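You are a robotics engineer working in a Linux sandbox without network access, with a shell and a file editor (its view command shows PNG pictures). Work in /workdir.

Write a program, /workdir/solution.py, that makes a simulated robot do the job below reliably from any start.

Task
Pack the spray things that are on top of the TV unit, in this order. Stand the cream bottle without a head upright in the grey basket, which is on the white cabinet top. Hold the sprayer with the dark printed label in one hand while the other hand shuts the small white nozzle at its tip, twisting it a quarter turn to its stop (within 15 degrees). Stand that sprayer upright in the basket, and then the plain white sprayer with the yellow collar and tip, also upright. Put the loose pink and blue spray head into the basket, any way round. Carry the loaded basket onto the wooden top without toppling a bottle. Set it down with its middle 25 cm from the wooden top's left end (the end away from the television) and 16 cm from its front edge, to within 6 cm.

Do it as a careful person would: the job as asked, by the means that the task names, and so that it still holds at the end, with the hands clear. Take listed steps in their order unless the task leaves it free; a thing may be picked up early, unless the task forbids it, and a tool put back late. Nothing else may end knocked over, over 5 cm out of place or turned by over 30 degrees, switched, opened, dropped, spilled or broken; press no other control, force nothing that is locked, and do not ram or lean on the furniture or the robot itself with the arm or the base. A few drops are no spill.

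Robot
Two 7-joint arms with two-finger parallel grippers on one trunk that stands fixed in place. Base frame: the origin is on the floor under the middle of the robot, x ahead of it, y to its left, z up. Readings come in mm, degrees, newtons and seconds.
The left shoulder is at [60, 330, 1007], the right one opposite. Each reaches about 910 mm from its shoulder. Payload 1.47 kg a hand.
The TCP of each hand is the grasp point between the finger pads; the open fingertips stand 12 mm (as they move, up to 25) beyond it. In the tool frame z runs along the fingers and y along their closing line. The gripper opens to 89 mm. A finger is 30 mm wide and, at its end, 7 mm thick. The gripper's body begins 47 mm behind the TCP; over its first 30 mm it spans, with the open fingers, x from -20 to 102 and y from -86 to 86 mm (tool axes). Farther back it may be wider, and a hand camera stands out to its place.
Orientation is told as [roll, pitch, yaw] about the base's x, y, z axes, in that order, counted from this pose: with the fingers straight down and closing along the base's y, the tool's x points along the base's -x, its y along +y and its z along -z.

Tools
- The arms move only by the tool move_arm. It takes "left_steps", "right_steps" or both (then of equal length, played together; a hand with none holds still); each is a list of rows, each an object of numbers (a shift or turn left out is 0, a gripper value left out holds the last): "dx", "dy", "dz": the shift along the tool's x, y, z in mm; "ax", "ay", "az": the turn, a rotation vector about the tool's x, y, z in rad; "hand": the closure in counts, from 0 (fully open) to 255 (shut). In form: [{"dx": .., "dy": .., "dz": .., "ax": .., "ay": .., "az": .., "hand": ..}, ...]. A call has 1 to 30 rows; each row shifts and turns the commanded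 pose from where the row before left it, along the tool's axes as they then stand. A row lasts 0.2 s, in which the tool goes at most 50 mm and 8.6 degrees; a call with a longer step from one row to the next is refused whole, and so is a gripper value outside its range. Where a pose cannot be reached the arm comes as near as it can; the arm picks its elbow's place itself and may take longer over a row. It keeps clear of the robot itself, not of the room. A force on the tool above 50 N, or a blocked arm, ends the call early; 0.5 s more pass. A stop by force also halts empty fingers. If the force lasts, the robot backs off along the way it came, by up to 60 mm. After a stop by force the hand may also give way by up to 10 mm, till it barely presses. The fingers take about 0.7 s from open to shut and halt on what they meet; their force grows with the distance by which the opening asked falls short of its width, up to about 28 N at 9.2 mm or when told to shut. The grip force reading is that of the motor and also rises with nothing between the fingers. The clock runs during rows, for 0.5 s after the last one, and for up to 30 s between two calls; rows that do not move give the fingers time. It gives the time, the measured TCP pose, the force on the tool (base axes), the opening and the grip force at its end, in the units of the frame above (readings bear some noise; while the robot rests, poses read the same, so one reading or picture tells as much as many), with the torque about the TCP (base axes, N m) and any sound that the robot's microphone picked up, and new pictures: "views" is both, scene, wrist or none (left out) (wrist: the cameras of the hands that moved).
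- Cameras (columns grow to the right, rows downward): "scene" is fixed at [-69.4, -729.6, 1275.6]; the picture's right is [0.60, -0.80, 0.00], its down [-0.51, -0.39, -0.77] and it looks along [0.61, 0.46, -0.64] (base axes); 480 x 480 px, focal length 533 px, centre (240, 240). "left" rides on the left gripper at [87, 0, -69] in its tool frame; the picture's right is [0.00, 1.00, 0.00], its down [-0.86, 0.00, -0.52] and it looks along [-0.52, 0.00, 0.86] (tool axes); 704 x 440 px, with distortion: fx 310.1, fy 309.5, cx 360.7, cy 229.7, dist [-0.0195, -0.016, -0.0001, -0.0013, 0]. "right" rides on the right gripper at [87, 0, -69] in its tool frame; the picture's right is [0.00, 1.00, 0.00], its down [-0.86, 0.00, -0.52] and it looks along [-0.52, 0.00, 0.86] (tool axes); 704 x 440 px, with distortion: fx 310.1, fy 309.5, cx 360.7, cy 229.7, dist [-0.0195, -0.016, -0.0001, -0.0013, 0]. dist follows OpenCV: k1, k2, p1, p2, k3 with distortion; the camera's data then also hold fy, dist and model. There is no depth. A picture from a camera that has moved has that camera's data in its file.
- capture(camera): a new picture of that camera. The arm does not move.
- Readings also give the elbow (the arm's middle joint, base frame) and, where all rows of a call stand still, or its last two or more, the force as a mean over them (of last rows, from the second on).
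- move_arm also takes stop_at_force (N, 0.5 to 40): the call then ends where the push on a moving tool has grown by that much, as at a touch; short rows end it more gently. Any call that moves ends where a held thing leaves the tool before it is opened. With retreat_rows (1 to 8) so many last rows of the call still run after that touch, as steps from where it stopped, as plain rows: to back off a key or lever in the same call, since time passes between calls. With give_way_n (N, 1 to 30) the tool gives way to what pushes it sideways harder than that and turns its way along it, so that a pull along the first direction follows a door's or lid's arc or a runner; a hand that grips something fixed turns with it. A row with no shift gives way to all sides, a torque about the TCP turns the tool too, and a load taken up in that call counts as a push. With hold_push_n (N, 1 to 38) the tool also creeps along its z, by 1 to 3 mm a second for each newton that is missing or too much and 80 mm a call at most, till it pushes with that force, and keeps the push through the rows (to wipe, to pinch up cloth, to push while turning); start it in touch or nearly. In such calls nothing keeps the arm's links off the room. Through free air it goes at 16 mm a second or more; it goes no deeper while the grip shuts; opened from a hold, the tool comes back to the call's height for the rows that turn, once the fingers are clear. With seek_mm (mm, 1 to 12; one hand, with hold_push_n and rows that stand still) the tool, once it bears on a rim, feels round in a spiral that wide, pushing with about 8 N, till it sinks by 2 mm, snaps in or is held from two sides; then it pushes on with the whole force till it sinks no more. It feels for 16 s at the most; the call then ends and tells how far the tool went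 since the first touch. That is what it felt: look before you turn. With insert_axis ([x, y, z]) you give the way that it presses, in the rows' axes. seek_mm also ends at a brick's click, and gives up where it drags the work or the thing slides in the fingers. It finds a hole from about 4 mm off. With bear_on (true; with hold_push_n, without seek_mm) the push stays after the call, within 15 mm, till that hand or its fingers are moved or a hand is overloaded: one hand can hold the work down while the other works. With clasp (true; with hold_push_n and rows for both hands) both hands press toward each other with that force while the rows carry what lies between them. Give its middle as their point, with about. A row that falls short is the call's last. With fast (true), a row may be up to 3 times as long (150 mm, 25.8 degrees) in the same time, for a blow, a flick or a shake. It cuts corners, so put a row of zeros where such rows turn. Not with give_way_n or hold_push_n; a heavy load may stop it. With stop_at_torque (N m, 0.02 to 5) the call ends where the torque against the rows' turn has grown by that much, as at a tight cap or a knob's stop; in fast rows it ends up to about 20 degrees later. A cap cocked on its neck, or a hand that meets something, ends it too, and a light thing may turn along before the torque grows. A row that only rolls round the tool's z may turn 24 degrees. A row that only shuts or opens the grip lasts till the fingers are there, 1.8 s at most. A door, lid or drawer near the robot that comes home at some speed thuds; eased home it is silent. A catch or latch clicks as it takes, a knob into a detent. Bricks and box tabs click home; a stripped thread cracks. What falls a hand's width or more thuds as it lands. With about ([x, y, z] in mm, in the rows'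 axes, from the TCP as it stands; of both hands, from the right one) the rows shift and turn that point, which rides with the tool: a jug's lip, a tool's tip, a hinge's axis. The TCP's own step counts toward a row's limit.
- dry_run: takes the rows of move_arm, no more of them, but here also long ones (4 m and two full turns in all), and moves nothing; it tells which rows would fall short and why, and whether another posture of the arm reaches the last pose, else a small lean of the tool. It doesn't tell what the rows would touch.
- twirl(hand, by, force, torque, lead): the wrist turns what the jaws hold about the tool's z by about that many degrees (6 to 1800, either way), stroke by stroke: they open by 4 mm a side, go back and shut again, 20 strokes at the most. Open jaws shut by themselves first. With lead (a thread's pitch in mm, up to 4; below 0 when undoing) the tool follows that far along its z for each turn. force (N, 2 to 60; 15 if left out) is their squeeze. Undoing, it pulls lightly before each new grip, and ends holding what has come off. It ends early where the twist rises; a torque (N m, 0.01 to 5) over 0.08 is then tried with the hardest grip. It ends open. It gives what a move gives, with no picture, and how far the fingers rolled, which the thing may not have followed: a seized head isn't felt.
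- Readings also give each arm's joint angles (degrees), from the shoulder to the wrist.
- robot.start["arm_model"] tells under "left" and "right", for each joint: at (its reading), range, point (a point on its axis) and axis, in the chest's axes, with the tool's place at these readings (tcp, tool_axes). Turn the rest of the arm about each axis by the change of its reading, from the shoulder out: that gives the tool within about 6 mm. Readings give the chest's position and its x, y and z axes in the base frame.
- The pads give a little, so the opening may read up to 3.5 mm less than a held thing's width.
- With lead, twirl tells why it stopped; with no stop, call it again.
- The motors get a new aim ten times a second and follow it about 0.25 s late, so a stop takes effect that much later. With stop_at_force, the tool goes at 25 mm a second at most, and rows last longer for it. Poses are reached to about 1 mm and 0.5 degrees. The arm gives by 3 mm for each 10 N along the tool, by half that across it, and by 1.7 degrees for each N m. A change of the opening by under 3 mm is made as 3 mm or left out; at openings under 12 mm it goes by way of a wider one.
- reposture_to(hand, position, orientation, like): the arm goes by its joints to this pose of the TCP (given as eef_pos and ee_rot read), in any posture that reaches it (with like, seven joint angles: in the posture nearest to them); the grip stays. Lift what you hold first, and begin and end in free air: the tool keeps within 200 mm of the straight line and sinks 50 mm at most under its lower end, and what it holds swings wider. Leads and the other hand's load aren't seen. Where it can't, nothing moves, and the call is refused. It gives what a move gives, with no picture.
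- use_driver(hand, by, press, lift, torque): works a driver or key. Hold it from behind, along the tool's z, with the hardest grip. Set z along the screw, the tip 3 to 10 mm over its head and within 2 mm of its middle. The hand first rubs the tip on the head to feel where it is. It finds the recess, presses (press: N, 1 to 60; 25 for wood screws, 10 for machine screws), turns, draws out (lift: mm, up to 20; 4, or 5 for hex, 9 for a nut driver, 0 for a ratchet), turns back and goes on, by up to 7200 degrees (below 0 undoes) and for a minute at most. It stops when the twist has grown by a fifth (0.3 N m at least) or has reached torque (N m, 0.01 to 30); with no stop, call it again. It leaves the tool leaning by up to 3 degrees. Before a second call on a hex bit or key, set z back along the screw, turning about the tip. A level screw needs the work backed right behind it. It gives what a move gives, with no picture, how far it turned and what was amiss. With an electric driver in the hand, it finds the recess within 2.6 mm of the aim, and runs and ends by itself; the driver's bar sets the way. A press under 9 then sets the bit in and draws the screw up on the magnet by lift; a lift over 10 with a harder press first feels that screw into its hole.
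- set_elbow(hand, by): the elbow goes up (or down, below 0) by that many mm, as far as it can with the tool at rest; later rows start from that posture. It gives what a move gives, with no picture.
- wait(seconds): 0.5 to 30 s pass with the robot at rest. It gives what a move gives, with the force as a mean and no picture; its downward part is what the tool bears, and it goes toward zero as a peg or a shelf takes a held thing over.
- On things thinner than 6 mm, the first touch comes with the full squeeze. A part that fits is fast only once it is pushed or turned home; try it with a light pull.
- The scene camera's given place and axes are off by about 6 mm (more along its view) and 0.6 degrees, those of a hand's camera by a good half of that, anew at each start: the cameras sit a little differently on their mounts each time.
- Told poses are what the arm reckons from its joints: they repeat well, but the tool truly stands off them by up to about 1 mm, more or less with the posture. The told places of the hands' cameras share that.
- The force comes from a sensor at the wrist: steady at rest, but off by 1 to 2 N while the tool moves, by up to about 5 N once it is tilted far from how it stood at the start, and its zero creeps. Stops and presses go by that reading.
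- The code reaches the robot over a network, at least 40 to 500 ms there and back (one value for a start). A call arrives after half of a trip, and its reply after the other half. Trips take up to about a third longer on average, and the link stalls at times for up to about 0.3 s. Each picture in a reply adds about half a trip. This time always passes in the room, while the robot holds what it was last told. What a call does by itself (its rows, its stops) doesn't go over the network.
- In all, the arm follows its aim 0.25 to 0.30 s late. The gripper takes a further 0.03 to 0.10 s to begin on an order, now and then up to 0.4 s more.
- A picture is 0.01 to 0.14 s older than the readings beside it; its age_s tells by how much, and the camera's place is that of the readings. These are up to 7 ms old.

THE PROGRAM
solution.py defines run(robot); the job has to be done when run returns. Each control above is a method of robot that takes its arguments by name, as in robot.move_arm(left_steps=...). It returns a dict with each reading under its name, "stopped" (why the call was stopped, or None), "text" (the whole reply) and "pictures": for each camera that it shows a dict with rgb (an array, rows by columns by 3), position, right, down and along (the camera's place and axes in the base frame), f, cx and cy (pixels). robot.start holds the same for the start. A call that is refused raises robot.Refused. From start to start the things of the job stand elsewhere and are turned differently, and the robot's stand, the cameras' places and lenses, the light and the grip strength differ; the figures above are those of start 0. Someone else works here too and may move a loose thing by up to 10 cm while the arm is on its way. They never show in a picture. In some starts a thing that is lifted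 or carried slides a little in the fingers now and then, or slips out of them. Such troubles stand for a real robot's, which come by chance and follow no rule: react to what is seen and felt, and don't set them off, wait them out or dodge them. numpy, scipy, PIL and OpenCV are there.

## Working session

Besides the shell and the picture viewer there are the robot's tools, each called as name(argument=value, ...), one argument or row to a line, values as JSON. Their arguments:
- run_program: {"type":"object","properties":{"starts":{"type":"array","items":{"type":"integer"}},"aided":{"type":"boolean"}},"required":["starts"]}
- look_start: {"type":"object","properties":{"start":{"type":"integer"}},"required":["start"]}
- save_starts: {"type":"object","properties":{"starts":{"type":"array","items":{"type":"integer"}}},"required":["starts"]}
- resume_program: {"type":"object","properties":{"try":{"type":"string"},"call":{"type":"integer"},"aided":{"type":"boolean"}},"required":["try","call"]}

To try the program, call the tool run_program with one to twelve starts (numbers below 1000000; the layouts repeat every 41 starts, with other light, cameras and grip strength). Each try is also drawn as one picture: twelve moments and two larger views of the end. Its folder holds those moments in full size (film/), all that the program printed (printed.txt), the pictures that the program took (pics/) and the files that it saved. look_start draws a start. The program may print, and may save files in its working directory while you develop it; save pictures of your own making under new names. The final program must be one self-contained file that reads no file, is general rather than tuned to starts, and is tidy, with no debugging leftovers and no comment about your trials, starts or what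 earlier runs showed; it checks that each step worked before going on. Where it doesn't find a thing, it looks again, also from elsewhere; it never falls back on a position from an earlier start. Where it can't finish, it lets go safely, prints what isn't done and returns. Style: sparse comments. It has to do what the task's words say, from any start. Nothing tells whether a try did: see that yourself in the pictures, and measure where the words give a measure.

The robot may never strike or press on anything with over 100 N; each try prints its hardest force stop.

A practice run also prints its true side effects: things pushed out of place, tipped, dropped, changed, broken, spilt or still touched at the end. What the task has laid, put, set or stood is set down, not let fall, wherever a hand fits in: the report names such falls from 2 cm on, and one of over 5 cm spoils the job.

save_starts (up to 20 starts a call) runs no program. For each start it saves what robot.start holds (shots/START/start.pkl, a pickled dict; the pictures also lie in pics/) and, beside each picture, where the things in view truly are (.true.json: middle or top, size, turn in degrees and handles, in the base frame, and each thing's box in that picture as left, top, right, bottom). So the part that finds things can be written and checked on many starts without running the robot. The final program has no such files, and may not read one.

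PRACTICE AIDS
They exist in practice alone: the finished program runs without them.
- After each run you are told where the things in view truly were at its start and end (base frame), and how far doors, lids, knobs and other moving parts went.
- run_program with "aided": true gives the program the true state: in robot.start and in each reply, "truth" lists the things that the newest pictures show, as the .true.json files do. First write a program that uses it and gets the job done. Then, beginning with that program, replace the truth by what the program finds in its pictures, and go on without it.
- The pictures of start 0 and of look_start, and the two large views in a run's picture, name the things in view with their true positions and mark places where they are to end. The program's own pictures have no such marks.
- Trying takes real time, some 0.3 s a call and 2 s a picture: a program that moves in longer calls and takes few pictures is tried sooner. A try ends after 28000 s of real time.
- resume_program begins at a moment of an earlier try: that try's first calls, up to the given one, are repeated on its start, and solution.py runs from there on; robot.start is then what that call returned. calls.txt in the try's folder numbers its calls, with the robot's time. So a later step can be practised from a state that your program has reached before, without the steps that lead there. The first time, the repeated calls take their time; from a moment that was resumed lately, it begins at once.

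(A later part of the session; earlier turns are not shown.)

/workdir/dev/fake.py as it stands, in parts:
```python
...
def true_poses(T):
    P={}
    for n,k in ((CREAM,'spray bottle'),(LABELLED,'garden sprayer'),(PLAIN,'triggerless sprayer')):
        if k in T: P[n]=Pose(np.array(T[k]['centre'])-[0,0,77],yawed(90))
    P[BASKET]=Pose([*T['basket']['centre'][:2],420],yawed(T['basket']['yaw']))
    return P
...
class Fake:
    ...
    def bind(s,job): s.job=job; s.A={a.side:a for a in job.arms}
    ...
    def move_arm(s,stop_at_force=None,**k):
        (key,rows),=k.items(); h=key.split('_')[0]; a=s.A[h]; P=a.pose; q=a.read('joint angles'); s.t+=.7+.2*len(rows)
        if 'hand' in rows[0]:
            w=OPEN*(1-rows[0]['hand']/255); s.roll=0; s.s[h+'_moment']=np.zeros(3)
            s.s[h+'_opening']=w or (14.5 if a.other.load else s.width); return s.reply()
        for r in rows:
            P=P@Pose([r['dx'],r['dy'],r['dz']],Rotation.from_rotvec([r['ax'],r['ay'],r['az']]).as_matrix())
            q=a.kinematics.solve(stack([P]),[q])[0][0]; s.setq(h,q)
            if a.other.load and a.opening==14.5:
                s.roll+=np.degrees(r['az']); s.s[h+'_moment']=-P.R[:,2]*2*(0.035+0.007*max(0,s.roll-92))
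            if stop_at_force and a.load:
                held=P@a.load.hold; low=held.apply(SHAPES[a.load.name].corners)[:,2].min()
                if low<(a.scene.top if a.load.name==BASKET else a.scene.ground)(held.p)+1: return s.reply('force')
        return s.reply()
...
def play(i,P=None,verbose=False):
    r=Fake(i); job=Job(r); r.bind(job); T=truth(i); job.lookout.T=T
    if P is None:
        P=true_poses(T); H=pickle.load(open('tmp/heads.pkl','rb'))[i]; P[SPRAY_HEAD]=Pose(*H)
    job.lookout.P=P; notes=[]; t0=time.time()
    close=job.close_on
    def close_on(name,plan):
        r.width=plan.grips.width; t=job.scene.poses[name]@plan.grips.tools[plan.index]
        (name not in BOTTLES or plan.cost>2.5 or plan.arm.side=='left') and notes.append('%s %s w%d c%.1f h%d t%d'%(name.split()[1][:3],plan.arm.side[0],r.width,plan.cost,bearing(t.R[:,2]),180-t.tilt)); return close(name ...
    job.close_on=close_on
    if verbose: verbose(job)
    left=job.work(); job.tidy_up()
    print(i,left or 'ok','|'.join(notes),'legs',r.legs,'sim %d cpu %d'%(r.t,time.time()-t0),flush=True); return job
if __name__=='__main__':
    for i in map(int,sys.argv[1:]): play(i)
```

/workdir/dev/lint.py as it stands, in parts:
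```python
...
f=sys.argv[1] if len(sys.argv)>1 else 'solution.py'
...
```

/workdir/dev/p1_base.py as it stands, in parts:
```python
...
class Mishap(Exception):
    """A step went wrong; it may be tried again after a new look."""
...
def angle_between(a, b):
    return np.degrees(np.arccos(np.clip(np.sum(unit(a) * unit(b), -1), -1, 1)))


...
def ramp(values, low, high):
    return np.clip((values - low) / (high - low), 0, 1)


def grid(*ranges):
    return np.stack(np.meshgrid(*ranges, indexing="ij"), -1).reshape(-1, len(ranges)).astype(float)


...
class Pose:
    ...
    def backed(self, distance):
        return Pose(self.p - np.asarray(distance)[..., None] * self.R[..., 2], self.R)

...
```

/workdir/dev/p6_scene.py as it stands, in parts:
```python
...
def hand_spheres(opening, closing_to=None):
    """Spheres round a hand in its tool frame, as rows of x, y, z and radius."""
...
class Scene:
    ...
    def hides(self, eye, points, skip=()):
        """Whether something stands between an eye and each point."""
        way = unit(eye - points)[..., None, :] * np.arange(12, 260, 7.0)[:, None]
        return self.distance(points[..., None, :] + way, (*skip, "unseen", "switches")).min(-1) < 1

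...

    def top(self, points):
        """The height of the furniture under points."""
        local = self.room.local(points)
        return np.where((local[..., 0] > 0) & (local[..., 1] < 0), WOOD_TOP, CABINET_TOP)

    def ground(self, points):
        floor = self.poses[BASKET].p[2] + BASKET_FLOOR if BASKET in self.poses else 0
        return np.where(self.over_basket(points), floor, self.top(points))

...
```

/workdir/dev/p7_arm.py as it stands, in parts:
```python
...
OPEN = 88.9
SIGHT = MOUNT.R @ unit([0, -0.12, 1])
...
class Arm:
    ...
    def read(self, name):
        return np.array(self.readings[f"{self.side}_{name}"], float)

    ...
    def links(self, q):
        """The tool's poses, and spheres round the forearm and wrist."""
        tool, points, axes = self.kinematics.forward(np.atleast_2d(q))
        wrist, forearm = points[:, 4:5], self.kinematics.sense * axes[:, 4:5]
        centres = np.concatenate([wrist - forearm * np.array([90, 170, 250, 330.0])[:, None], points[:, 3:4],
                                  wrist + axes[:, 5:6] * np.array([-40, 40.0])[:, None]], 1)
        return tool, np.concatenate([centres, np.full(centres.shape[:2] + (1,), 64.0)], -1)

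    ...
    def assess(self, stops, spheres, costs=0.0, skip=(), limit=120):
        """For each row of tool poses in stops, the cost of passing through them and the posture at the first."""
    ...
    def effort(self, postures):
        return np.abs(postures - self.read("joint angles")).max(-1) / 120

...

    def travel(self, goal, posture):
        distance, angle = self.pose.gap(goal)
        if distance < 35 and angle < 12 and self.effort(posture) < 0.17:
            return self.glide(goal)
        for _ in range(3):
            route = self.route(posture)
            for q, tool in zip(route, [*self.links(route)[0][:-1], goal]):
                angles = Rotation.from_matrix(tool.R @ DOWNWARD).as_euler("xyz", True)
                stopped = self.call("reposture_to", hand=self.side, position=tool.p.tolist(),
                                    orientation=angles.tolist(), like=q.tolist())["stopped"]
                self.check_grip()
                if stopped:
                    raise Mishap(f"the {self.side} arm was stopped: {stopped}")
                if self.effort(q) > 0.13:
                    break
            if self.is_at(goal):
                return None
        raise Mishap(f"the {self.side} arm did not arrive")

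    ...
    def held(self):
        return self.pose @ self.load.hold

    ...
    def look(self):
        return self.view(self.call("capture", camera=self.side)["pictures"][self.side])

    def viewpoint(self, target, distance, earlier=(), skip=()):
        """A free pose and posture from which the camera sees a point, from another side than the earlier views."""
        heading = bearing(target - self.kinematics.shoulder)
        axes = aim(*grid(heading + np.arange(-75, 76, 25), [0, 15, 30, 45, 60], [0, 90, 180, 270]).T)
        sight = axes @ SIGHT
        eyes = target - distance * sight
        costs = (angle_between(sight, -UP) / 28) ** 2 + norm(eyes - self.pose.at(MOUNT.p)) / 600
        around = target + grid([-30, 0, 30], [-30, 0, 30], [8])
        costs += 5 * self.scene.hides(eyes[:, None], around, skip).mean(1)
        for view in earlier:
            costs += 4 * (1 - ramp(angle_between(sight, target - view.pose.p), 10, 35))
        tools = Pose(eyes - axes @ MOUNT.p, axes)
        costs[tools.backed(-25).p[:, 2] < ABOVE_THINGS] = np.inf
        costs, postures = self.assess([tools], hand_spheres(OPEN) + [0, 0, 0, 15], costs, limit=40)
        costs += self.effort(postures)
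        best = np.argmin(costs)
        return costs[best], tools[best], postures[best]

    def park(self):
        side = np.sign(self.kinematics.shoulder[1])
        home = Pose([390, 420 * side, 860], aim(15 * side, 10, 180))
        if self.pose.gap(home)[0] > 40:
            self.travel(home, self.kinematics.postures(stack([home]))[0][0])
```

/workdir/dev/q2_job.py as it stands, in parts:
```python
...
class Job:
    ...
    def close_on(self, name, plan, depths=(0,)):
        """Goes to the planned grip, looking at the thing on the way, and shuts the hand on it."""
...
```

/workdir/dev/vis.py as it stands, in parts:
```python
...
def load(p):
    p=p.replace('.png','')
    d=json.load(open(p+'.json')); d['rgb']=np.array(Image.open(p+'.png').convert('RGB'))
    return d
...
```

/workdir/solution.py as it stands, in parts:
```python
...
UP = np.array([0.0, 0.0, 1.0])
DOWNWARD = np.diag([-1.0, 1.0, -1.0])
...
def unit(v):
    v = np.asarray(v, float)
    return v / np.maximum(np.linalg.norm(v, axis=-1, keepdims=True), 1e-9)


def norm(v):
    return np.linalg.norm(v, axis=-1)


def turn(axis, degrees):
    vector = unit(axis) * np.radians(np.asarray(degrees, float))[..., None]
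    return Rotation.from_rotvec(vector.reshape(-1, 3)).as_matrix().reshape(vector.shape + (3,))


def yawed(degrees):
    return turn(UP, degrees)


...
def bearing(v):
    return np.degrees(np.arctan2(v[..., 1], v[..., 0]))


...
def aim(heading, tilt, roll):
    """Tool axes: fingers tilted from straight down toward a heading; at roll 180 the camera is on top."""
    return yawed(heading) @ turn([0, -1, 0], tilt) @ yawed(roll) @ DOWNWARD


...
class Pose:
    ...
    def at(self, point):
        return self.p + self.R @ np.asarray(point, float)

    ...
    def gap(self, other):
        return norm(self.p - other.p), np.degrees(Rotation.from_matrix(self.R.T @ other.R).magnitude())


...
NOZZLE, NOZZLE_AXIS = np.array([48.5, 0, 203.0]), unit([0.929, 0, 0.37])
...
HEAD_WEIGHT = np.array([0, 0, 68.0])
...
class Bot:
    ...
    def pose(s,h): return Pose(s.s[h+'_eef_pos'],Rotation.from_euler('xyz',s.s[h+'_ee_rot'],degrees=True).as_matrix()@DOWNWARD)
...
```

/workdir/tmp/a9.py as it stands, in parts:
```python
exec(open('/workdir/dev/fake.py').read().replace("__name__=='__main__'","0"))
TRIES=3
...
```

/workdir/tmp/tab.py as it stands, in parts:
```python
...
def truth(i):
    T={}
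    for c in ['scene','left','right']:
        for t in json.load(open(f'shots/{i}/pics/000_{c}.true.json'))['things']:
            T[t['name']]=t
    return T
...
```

```bash
cd /workdir && df -h . | tail -1 && cat dev/lint.py && cat runs/008_start4/calls.txt | head -20 && cat > dev/spy.py <<'E'


import pickle, time, traceback, builtins
np.set_printoptions(precision=1, suppress=True, linewidth=190)
LOG = open('log.txt', 'w')
def log(*a): builtins.print(*a, file=LOG, flush=True)
def print(*a): log('>>', *a); builtins.print(*a)
OBS = []
def sprayer_truth(T, body, nozzle):
    b, n = T.get(body), T.get(nozzle)
    if not b: return None
    if not n: return None
    a, d = unit(n['axis']), np.array(n['centre']) - b['centre']
    R = Rotation.align_vectors([a, unit(d)], [NOZZLE_AXIS, unit(NOZZLE - [0, 0, 77.5])], [1, 3])[0].as_matrix()
    return Pose(np.array(b['centre']) - R @ [0, 0, 77.5], R)
def truths(things):
    T = {t['name']: t for t in things}; P = {}
    c = T.get('spray bottle')
    if c and c['tilt'] < 12: P[CREAM] = Pose(np.array(c['centre']) - [0, 0, 77.5], np.eye(3))
    elif c and c['tilt'] > 80:
        R = yawed(c['yaw']) @ turn([0, 1, 0], 90); P[CREAM] = Pose(np.array(c['centre']) - R @ [0, 0, 77.5], R)
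    for name, body, nozzle in ((LABELLED, 'garden sprayer', 'triggerless white spray head nozzle'), (PLAIN, 'triggerless sprayer', 'triggerless yellow-tipped spray head nozzle')):
        p = sprayer_truth(T, body, nozzle)
        if p is not None: P[name] = p
    b = T.get('basket')
    if b: P[BASKET] = Pose(np.array(b['centre']) - [0, 0, 53.5], yawed(b['yaw']))
    h, n, t = (T.get('pink and blue spray head' + k) for k in ('', ' nozzle', ' trigger'))
    if h and n:
        Z = np.array(n['centre']) - h['centre'] - 43.5 * unit(n['axis']); X = unit(n['axis'])
        Z = unit(Z - X * (X @ Z)); P[SPRAY_HEAD] = Pose(h['centre'], np.c_[X, np.cross(Z, X), Z])
    return P, T
class Spy:
    def __init__(s, robot):
        s.robot, s.start, s.Refused, s.n, s.P, s.T, s.job = robot, robot.start, robot.Refused, 0, {}, {}, None
        s.note(robot.start)
    def note(s, r):
        P, T = truths(r.get('truth', [])); s.P.update(P); s.T.update(T); s.fresh = P
        for cam, pic in (r.get('pictures') or {}).items():
            if cam == 'scene': continue
            o = dict(n=s.n, cam=cam, truth=T, opening=r.get(cam + '_opening'), stack=[f.name for f in traceback.extract_stack()[-9:-3]])
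            if s.job:
                a = s.job.arms[cam == 'right']
                o.update(opening=a.opening, load=a.load and (a.load.name, a.load.hold.p, a.load.hold.R), poses={k: (v.p, v.R) for k, v in s.job.scene.poses.items()},
                         other=a.other.load and (a.other.load.name, a.other.held.p, a.other.held.R), room=s.job.scene.room and s.job.scene.room.p)
            OBS.append(o); pickle.dump(OBS, open('obs.pkl', 'wb'))
    def __getattr__(s, control):
        def call(**k):
            who = [f.name for f in traceback.extract_stack()[-6:-1] if f.name not in ('call', 'repeat', 'work', 'run', 'run_job')]
            try: r = getattr(s.robot, control)(**k)
            except s.Refused as e:
                log('REFUSED', control, e); raise
            s.n += 1; s.note(r)
            h = k.get('hand') or k.get('camera') or ('left' if 'left_steps' in k else 'right' if 'right_steps' in k else None)
            if h is None: log(s.n, 'wait', *(np.array(r[x + '_moment']) * 1000 for x in ('left', 'right')), *(np.array(r[x + '_contact_force']) for x in ('left', 'right')), r['left_opening'], r['right_opening'])
            elif control == 'capture': log(s.n, 'look', h[0], '/'.join(who))
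            else:
                off = np.abs(np.array(k['like']) - r[h + '_joint angles']).max().round() if 'like' in k else ''
                log(s.n, 't%d' % r['time'], h[0], '/'.join(who[-3:]), np.array(r[h + '_eef_pos']), 'F', np.array(r[h + '_contact_force']), 'o', r[h + '_opening'], off, r['stopped'] or '', r.get('sound') or '')
            return r
        return call
run_job = run
def run(robot):
    spy = Spy(robot); init = Job.__init__; close_on = Job.close_on
    def spy_init(job, r):
        init(job, r); spy.job = job; job.lookout.spy = spy
    def spy_close(job, name, plan):
        t = job.scene.poses[name] @ plan.grips.tools[plan.index]
        log('PLAN', name, plan.arm.side, 'w', plan.grips.width, 'cost %.1f heading %d tilt %d' % (plan.cost, bearing(t.R[:, 2]), 180 - t.tilt), 'goal', plan.goal.p, 'tilt %d' % plan.goal.tilt, 'sway', plan.sway)
        return close_on(job, name, plan)
    Job.__init__, Job.close_on = spy_init, spy_close
    t0 = time.process_time()
    try: run_job(spy)
    except Exception:
        log(traceback.format_exc()); builtins.print('CRASH')
    log('cpu', time.process_time() - t0)
E
cat > dev/aid.py <<'E'


class Lookout:
    def __init__(s, scene, arms): s.scene, s.arms = scene, arms
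    def survey(s):
        s.scene.room = Pose(np.array(s.spy.T['wooden tv unit top']['top']) * [1, 1, 0] + [-160, 281, 0], np.eye(3))
        for a, t in zip(s.arms, ([170, 150, 440], [140, -230, 480])):
            c, tool, q = a.viewpoint(s.scene.room.at(t), 430); a.travel(tool, q); a.look()
        for n, p in s.spy.P.items(): s.scene.put(n, p)
        del s.scene.furniture['unseen']
        if SPRAY_HEAD in s.scene.poses: s.around(SPRAY_HEAD, 2)
        else:
            s.scene.poses[SPRAY_HEAD] = Pose(s.spy.T['pink and blue spray head']['centre'], DOWNWARD); s.around(SPRAY_HEAD, 2)
        log({k: v.p for k, v in s.scene.poses.items()})
        return True
    def around(s, name, count):
        views = []
        for _ in range(count):
            target = s.scene.poses[name].at(HEAD_WEIGHT if name == SPRAY_HEAD else 60 * UP)
            options = [(*a.viewpoint(target, 330, views, (name,)), a) for a in s.arms if not a.load]
            c, tool, q, a = min(options, key=lambda o: o[0])
            if norm(a.other.pose.p - tool.p) < 330: a.other.park()
            a.travel(tool, q); views.append(a.look())
            if name in s.spy.fresh: s.scene.put(name, s.spy.fresh[name])
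    def find(s, n):
        if n in s.scene.unsure:
            a = min(s.arms, key=lambda a: norm(a.pose.p - s.scene.poses[n].p)); a.look()
            if n in s.spy.fresh:
                log('  off', n, np.array(s.scene.poses[n].gap(s.spy.fresh[n])), 'tilt', s.spy.fresh[n].tilt); s.set(n, s.spy.fresh[n])
            else: s.around(n, 1)
            s.scene.unsure.discard(n)
    def set(s, n, p):
        if n == BASKET and p.R[:, 0] @ s.scene.poses[n].R[:, 0] < 0: p = p @ Pose(np.zeros(3), yawed(180))
        if n == CREAM and p.tilt < 1: p = Pose(p.p, yawed(bearing(s.scene.poses[n].R[:, 0])))
        s.scene.put(n, p)
    def confirm(s, n, v):
        for k, p in s.spy.fresh.items():
            if k in s.scene.poses and norm(p.p - s.scene.poses[k].p) > 6: log('  MOVED', k, s.scene.poses[k].p, p.p)
            if k in s.scene.poses: s.set(k, p)
    def check_hold(s, a, v):
        n = a.load.name; p = s.spy.fresh.get(n)
        if p is not None:
            if n == BASKET and p.R[:, 0] @ a.held.R[:, 0] < 0: p = p @ Pose(np.zeros(3), yawed(180))
            log('  hold', n, p.p - a.held.p, 'turn %.1f' % a.held.gap(p)[1], 'tilt', s.spy.T['spray bottle' if n == CREAM else 'basket']['tilt'] if n in (CREAM, BASKET) else p.tilt)
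            if n not in (CREAM, BASKET): a.load.hold = a.pose.inverse @ p
    def review(s):
        if not getattr(s, 'done', 0): s.around(BASKET, 1)
        s.done = 1
E
cat > dev/build.sh <<'E'
#!/bin/bash
# build.sh aid|spy|final
cd /workdir
case $1 in
 aid) cat dev/p[0-9]_*.py dev/aid.py dev/q2_job.py dev/spy.py > solution.py;;
 spy) cat dev/p[0-9]_*.py dev/q1_*.py dev/q2_job.py dev/spy.py dev/spy2.py > solution.py;;
 final) cat dev/p[0-9]_*.py dev/q1_*.py dev/q2_job.py > solution.py;;
esac
python3 dev/lint.py solution.py $2
E
chmod +x dev/build.sh; dev/build.sh aid
```

```text
/dev/vda        252G  1.7G   80G   2% /
import sys,ast,builtins,symtable,re,collections
f=sys.argv[1] if len(sys.argv)>1 else 'solution.py'
src=open(f).read(); top=symtable.symtable(src,f,'exec')
defined={s.get_name() for s in top.get_symbols() if s.is_assigned() or s.is_imported() or s.is_namespace()}|set(dir(builtins))
def walk(t):
    for s in t.get_symbols():
        if s.is_referenced() and (s.is_global() or t is top) and s.get_name() not in defined: print('UNDEFINED',s.get_name(),'in',t.get_name(),t.get_lineno())
    for c in t.get_children(): walk(c)
walk(top)
if '-u' in sys.argv:
    tree=ast.parse(src); words=collections.Counter(re.findall(r'[A-Za-z_]\w*',src))
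    for n in ast.walk(tree):
        if isinstance(n,(ast.FunctionDef,ast.ClassDef)) and words[n.name]<2 and not n.name.startswith('_') and n.name!='run': print('unused',n.name)
    for s in top.get_symbols():
        if s.is_assigned() or s.is_imported():
            if words[s.get_name()]<2 and s.get_name()!='run': print('unused',s.get_name())
    attrs={n.attr for n in ast.walk(tree) if isinstance(n,ast.Attribute) and isinstance(n.value,ast.Name) and n.value.id=='self' and isinstance(n.ctx,ast.Load)}
    have={n.attr for n in ast.walk(tree) if isinstance(n,ast.Attribute) and isinstance(n.ctx,ast.Store)}|{n.name for n in ast.walk(tree) if isinstance(n,ast.FunctionDef)}|{n.target.id for n in ast.walk(tree) if isinstance(n,ast.AnnAssign)}|{t.id for n in ast.walk(tree) if isinstance(n,ast.Assign) for t in n.targets if isinstance(t,ast.Name)}
    print('no such attribute:',attrs-have)
    print('long lines:',[i+1 for i,l in enumerate(src.split('\n')) if len(l)>120])
1 3.9 s reposture_to
2 4.0 s capture
3 7.7 s reposture_to
4 7.8 s capture
5 9.1 s move_arm
6 11.4 s reposture_to
7 11.5 s capture
8 12.6 s move_arm
9 14.2 s move_arm
10 15.6 s move_arm
11 17.4 s reposture_to
12 18.7 s move_arm
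13 20.6 s move_arm
14 21.6 s move_arm
15 23.1 s move_arm
16 23.9 s move_arm
17 27.6 s reposture_to
18 27.6 s capture
19 29.0 s move_arm
20 30.2 s move_arm
UNDEFINED self in top 661
UNDEFINED points in top 661
UNDEFINED local in top 661
```

```bash
cd /workdir && sed -i 's/def top(self, points)/def surface(self, points)/; s/self\.top(points)/self.surface(points)/' dev/p6_scene.py && sed -i 's/a\.scene\.top /a.scene.surface /' dev/fake.py && grep -n "\.top\b" dev/*.py; dev/build.sh aid
```

```text
(no output)
```

run_program(
  starts=[18],
  aided=true,
)

```text
start 18: the program ran to its end; ended at 20 s after 12 calls; force stops 1, the hardest at 50 N; side effects: none; picture: runs/009_start18/film.png
truly, at the start (base frame, mm): spray bottle middle [589.0, -112.0, 519.0], turned -3.0 degrees; grey basket top [540.0, 113.0, 423.0], turned -174.0 degrees; garden sprayer middle [550.0, -279.0, 519.0], turned -90.0 degrees; triggerless white spray head nozzle middle [550.0, -231.0, 645.0], turned to 90.0 degrees (shut 0.0, open 90.0); triggerless sprayer middle [550.0, -449.0, 519.0], turned -90.0 degrees; pink and blue spray head middle [718.0, 23.0, 513.0], turned 67.0 degrees; basket middle [540.0, 113.0, 473.0], turned -174.0 degrees; wooden tv unit top top [610.0, -340.0, 442.0], turned -90.0 degrees; wall lights switch middle [753.0, 51.0, 625.0], turned to 6.0 degrees (shut -6.0, open 6.0); tv light switch middle [753.0, 20.0, 625.0], turned to 6.0 degrees (shut -6.0, open 6.0); ceiling light switch middle [753.0, 82.0, 625.0], turned to 6.0 degrees (shut -6.0, open 6.0); triggerless white spray head middle [550.0, -275.0, 550.0], turned -90.0 degrees; triggerless yellow-tipped spray head nozzle middle [550.0, -401.0, 645.0], turned to 90.0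 degrees (shut 0.0, open 90.0); pink and blue spray head trigger middle [706.0, -4.0, 463.0], turned to -0.0 degrees (shut 0.0, open 20.0); triggerless yellow-tipped spray head middle [550.0, -445.0, 550.0], turned -90.0 degrees; pink and blue spray head nozzle middle [697.0, -24.0, 436.0], turned to 90.0 degrees (shut 0.0, open 90.0)
truly, at the end (base frame, mm): spray bottle middle [589.0, -112.0, 519.0], turned -3.0 degrees; grey basket top [540.0, 113.0, 423.0], turned -174.0 degrees; garden sprayer middle [550.0, -279.0, 519.0], turned -90.0 degrees; triggerless white spray head nozzle middle [550.0, -231.0, 645.0], turned to 90.0 degrees (shut 0.0, open 90.0); triggerless sprayer middle [550.0, -449.0, 519.0], turned -90.0 degrees; pink and blue spray head middle [718.0, 23.0, 513.0], turned 67.0 degrees; basket middle [540.0, 113.0, 473.0], turned -174.0 degrees; wooden tv unit top top [610.0, -340.0, 442.0], turned -90.0 degrees; ceiling light switch middle [753.0, 82.0, 625.0], turned to 6.0 degrees (shut -6.0, open 6.0); wall lights switch middle [753.0, 51.0, 625.0], turned to 6.0 degrees (shut -6.0, open 6.0); triggerless white spray head middle [550.0, -275.0, 550.0], turned -90.0 degrees; triggerless yellow-tipped spray head nozzle middle [550.0, -401.0, 645.0], turned to 90.0 degrees (shut 0.0, open 90.0); tv light switch middle [753.0, 20.0, 625.0], turned to 6.0 degrees (shut -6.0, open 6.0); triggerless yellow-tipped spray head middle [550.0, -445.0, 550.0], turned -90.0 degrees; pink and blue spray head trigger middle [706.0, -4.0, 463.0], turned to -0.0 degrees (shut 0.0, open 20.0); pink and blue spray head nozzle middle [697.0, -24.0, 436.0], turned to 90.0 degrees (shut 0.0, open 90.0)
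truly, parts that move: triggerless white spray head nozzle turns from 0 (shut) to 90 (open) degrees: 90 at the start, 90 to 90 on the way, 90 at the end; wall lights switch turns from -6 (shut) to 6 (open) degrees: 6 at the start, 6 to 6 on the way, 6 at the end; tv light switch turns from -6 (shut) to 6 (open) degrees: 6 at the start, 6 to 6 on the way, 6 at the end; ceiling light switch turns from -6 (shut) to 6 (open) degrees: 6 at the start, 6 to 6 on the way, 6 at the end; triggerless yellow-tipped spray head nozzle turns from 0 (shut) to 90 (open) degrees: 90 at the start, 90 to 90 on the way, 90 at the end; pink and blue spray head trigger turns from 0 (shut) to 20 (open) degrees: -0 at the start, -0 to -0 on the way, -0 at the end; pink and blue spray head nozzle turns from 0 (shut) to 90 (open) degrees: 90 at the start, 90 to 90 on the way, 90 at the end
Trying again: the left arm was stopped: stopped (left hand): the force on the tool passed its limit at 50 N (the readings are from after the stop); the commanded pose is now the measured one.
CRASH
```

```bash
cd /workdir && cat runs/009_start18/log.txt | cut -c1-250
```

```text
1 t3 l survey/travel [619.2  88.1 774.2] F [ 0.4 -0.1  0.2] o 88.8 1.0  
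2 look l survey/look
3 t5 r survey/travel [ 590.6 -284.7  814.3] F [-0.2  0.1  0.1] o 88.8 1.0  
4 look r survey/look
5 t8 l survey/around/travel [ 454.4  149.  1222.8] F [ 0.6  0.3 -0.7] o 88.8 1.0  
6 t10 l survey/around/travel [  57.4  331.8 1780.6] F [-0.9 -0.4 -1.6] o 88.8 0.0  
7 t14 l survey/around/travel [ 666.1  237.5 1061.9] F [-5.2  1.1  3. ] o 88.8 87.0 stopped (left hand): the force on the tool passed its limit at 50 N (the readings are from after the stop); the commanded pose is now the measured one 
>> Trying again: the left arm was stopped: stopped (left hand): the force on the tool passed its limit at 50 N (the readings are from after the stop); the commanded pose is now the measured one.
8 t16 l survey/travel [ 631.9  157.  1017.8] F [-0.1 -0.2  0.3] o 88.8 0.0  
9 t18 l survey/travel [623.5  91.6 774.3] F [ 0.1  0.4 -0.3] o 88.8 1.0  
10 look l survey/look
11 t19 r survey/travel/glide [ 590.6 -285.3  814.7] F [ 0.   0.1 -0.1] o 88.8   
12 look r survey/look
Traceback (most recent call last):
  File "solution.py", line 1617, in run
    try: run_job(spy)
         ~~~~~~~^^^^^
  File "solution.py", line 1540, in run
    left = job.work()
  File "solution.py", line 1526, in work
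    self.repeat(self.lookout.survey)
    ~~~~~~~~~~~^^^^^^^^^^^^^^^^^^^^^
  File "solution.py", line 1300, in repeat
    if attempt(*arguments):
       ~~~~~~~^^^^^^^^^^^^
  File "solution.py", line 1237, in survey
    del s.scene.furniture['unseen']
        ~~~~~~~~~~~~~~~~~^^^^^^^^^^
KeyError: 'unseen'

cpu 2.1802574339999996
```

View /workdir/runs/009_start18/film.png

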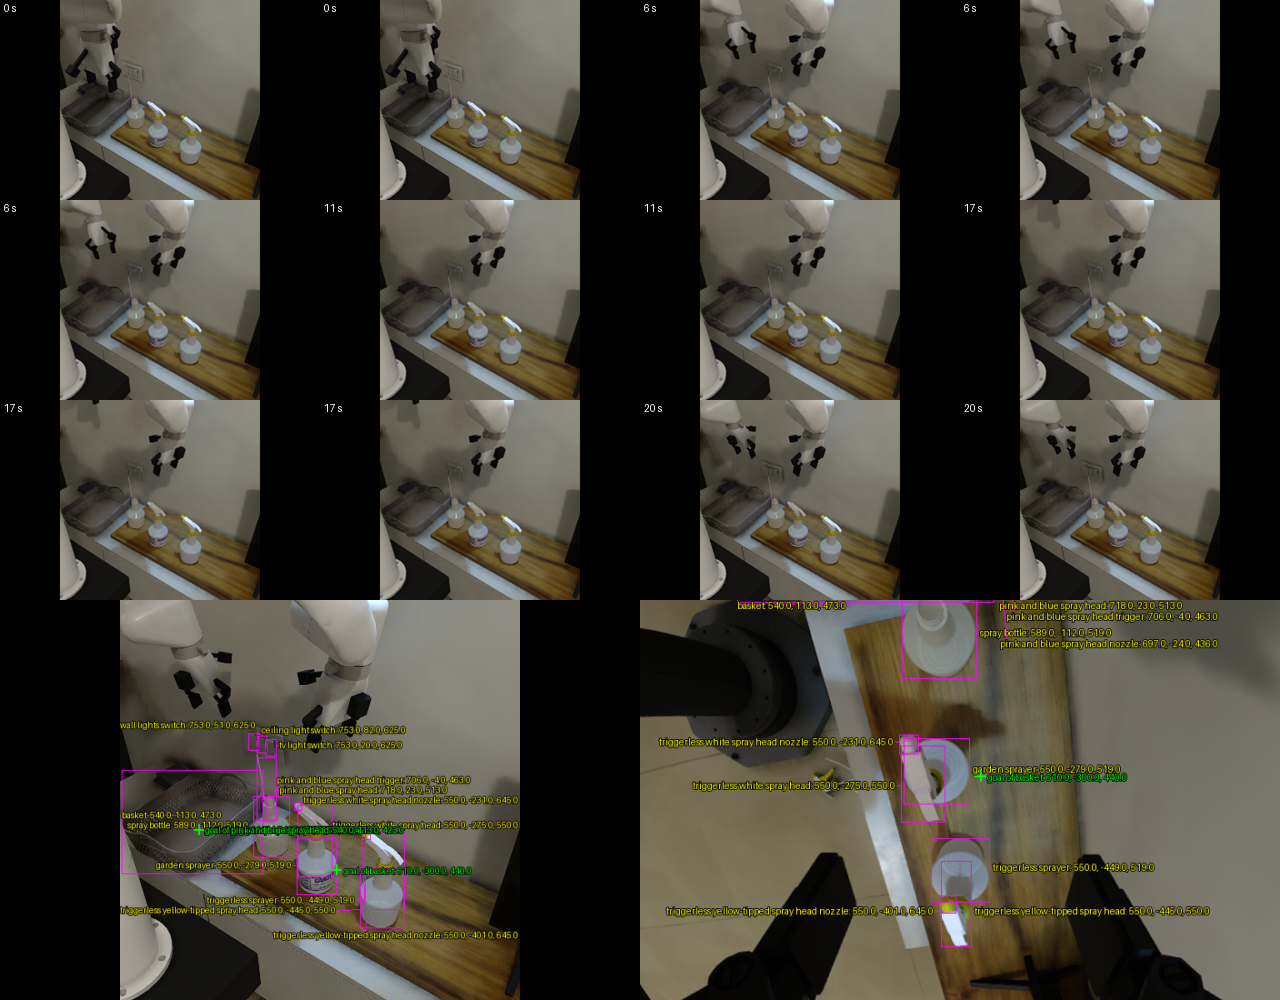

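```bash
cd /workdir && python3 - <<'E'
s=open('dev/p7_arm.py').read()
a=s.index('    def viewpoint'); b=s.index('    def park')
s=s[:a]+'''    def viewpoint(self, target, distance, earlier=(), skip=()):
        """The cost, pose and posture for a look at a point, from another side than the earlier views."""
        heading = bearing(target - self.kinematics.shoulder)
        rows = grid(heading + np.arange(-75, 76, 25), [0, 15, 30, 45, 60], [0, 90, 180, 270], [0, 60, 130])
        axes = aim(*rows.T[:3])
        sight = axes @ SIGHT
        eyes = target - (distance + rows[:, 3:]) * sight
        costs = (angle_between(sight, -UP) / 28) ** 2 + norm(eyes - self.pose.at(MOUNT.p)) / 600 + rows[:, 3] / 100
        around = target + grid([-30, 0, 30], [-30, 0, 30], [8])
        costs += 5 * self.scene.hides(eyes[:, None], around, skip).mean(1)
        for view in earlier:
            costs += 4 * (1 - ramp(angle_between(sight, target - view.pose.p), 10, 35))
        tools = Pose(eyes - axes @ MOUNT.p, axes)
        costs[tools.backed(-25).p[:, 2] < ABOVE_THINGS] = np.inf
        costs, postures = self.assess([tools], hand_spheres(OPEN) + [0, 0, 0, 15], costs, limit=40)
        best = np.argmin(costs + self.effort(postures))
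        return costs[best] + self.effort(postures[best]), tools[best], postures[best]

'''+s[b:]
s=s.replace('''    def travel(self, goal, posture):
        distance, angle = self.pose.gap(goal)
''','''    def travel(self, goal, posture):
        if norm(self.links(posture)[0].p[0] - goal.p) > 5:
            raise Mishap(f"the {self.side} arm has no posture for its goal")
        distance, angle = self.pose.gap(goal)
''')
open('dev/p7_arm.py','w').write(s)
E
sed -i "s/a.viewpoint(s.scene.room.at(t), 430)/a.viewpoint(s.scene.room.at(t), 500)/; s/del s.scene.furniture\['unseen'\]/s.scene.furniture.pop('unseen', 0)/" dev/aid.py; dev/build.sh aid
python3 - <<'E'
exec(open('/workdir/dev/fake.py').read().replace("__name__=='__main__'","0"))
H=pickle.load(open('tmp/heads.pkl','rb'))
for i in (18,0,17,34,32,1):
    r=Fake(i); job=Job(r); r.bind(job); T=truth(i); sc=job.scene
    sc.room=Pose(np.array(T['wooden tv unit top']['top'])*[1,1,0]+[-160,281,0],np.eye(3)); del sc.furniture['unseen']
    sc.poses=true_poses(T); t=Pose(*H[i]).at(HEAD_WEIGHT); t0=time.time()
    for a in job.arms:
        c,tool,q=a.viewpoint(t,330); e=tool.at(MOUNT.p); print(i,a.side,round(c,1),e-t,sc.hides(e,t+grid([-30,0,30],[-30,0,30],[8])).mean(),round(time.time()-t0,1))
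E
```

```text
18 left 2.9 [-24.6  30.  388.1] 0.2222222222222222 0.2
18 right 3.4 [-23.4 -31.  388.1] 0.2222222222222222 0.3
0 left 1.9 [-24.5  30.1 388.1] 0.0 0.2
0 right 2.4 [-23.4 -31.  388.1] 0.0 0.3
17 left 2.6 [-22.1  31.9 388.1] 0.1111111111111111 0.2
17 right 2.9 [-22.7 -31.5 388.1] 0.1111111111111111 0.3
34 left 3.6 [-151.1  -53.9  355.5] 0.3333333333333333 0.2
34 right 4.1 [-37.   11.8 388.1] 0.3333333333333333 0.3
32 left 2.3 [ -8.6  37.9 388.1] 0.1111111111111111 0.2
32 right 2.5 [ -9.1 -37.7 388.1] 0.0 0.3
1 left 2.1 [-35.1  16.7 388.1] 0.0 0.2
1 right 2.7 [-33.6 -19.5 388.1] 0.0 0.4
```

run_program(
  starts=[18],
  aided=true,
)

```text
start 18: the program ran to its end; ended at 229 s after 140 calls; force stops 0; side effects: none; picture: runs/010_start18/film.png
truly, at the start (base frame, mm): spray bottle middle [589.0, -112.0, 519.0], turned -3.0 degrees; grey basket top [540.0, 113.0, 423.0], turned -174.0 degrees; garden sprayer middle [550.0, -279.0, 519.0], turned -90.0 degrees; triggerless white spray head nozzle middle [550.0, -231.0, 645.0], turned to 90.0 degrees (shut 0.0, open 90.0); triggerless sprayer middle [550.0, -449.0, 519.0], turned -90.0 degrees; pink and blue spray head middle [718.0, 23.0, 513.0], turned 67.0 degrees; basket middle [540.0, 113.0, 473.0], turned -174.0 degrees; wooden tv unit top top [610.0, -340.0, 442.0], turned -90.0 degrees; wall lights switch middle [753.0, 51.0, 625.0], turned to 6.0 degrees (shut -6.0, open 6.0); tv light switch middle [753.0, 20.0, 625.0], turned to 6.0 degrees (shut -6.0, open 6.0); ceiling light switch middle [753.0, 82.0, 625.0], turned to 6.0 degrees (shut -6.0, open 6.0); triggerless white spray head middle [550.0, -275.0, 550.0], turned -90.0 degrees; triggerless yellow-tipped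 spray head nozzle middle [550.0, -401.0, 645.0], turned to 90.0 degrees (shut 0.0, open 90.0); pink and blue spray head trigger middle [706.0, -4.0, 463.0], turned to -0.0 degrees (shut 0.0, open 20.0); triggerless yellow-tipped spray head middle [550.0, -445.0, 550.0], turned -90.0 degrees; pink and blue spray head nozzle middle [697.0, -24.0, 436.0], turned to 90.0 degrees (shut 0.0, open 90.0)
truly, at the end (base frame, mm): spray bottle middle [570.0, -397.0, 522.0], turned -84.0 degrees; grey basket top [613.0, -311.0, 445.0], turned 90.0 degrees; garden sprayer middle [650.0, -313.0, 522.0], turned 143.0 degrees; triggerless white spray head nozzle middle [689.0, -343.0, 648.0], turned to 0.0 degrees (shut 0.0, open 90.0); triggerless sprayer middle [570.0, -225.0, 522.0], turned -112.0 degrees; pink and blue spray head middle [648.0, -420.0, 538.0], turned -149.0 degrees; basket middle [613.0, -311.0, 495.0], turned 90.0 degrees; wooden tv unit top top [610.0, -340.0, 442.0], turned -90.0 degrees; triggerless yellow-tipped spray head middle [571.0, -222.0, 553.0], turned -112.0 degrees; triggerless white spray head middle [653.0, -315.0, 553.0], turned 143.0 degrees; triggerless yellow-tipped spray head nozzle middle [588.0, -180.0, 648.0], turned to 90.0 degrees (shut 0.0, open 90.0)
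truly, parts that move: triggerless white spray head nozzle turns from 0 (shut) to 90 (open) degrees: 90 at the start, -0 to 90 on the way, 0 at the end; wall lights switch turns from -6 (shut) to 6 (open) degrees: 6 at the start, 6 to 6 on the way, 6 at the end; tv light switch turns from -6 (shut) to 6 (open) degrees: 6 at the start, 6 to 6 on the way, 6 at the end; ceiling light switch turns from -6 (shut) to 6 (open) degrees: 6 at the start, 6 to 6 on the way, 6 at the end; triggerless yellow-tipped spray head nozzle turns from 0 (shut) to 90 (open) degrees: 90 at the start, 90 to 90 on the way, 90 at the end; pink and blue spray head trigger turns from 0 (shut) to 20 (open) degrees: -0 at the start, -0 to -0 on the way, -0 at the end; pink and blue spray head nozzle turns from 0 (shut) to 90 (open) degrees: 90 at the start, 90 to 90 on the way, 90 at the end; left white drawer slides from 0 (shut) to 260 (open) mm: 0 at the start, 0 to 0 on the way, 0 at the end
Trying again: the basket was in the way of the pink and blue spray head.
All done.
```

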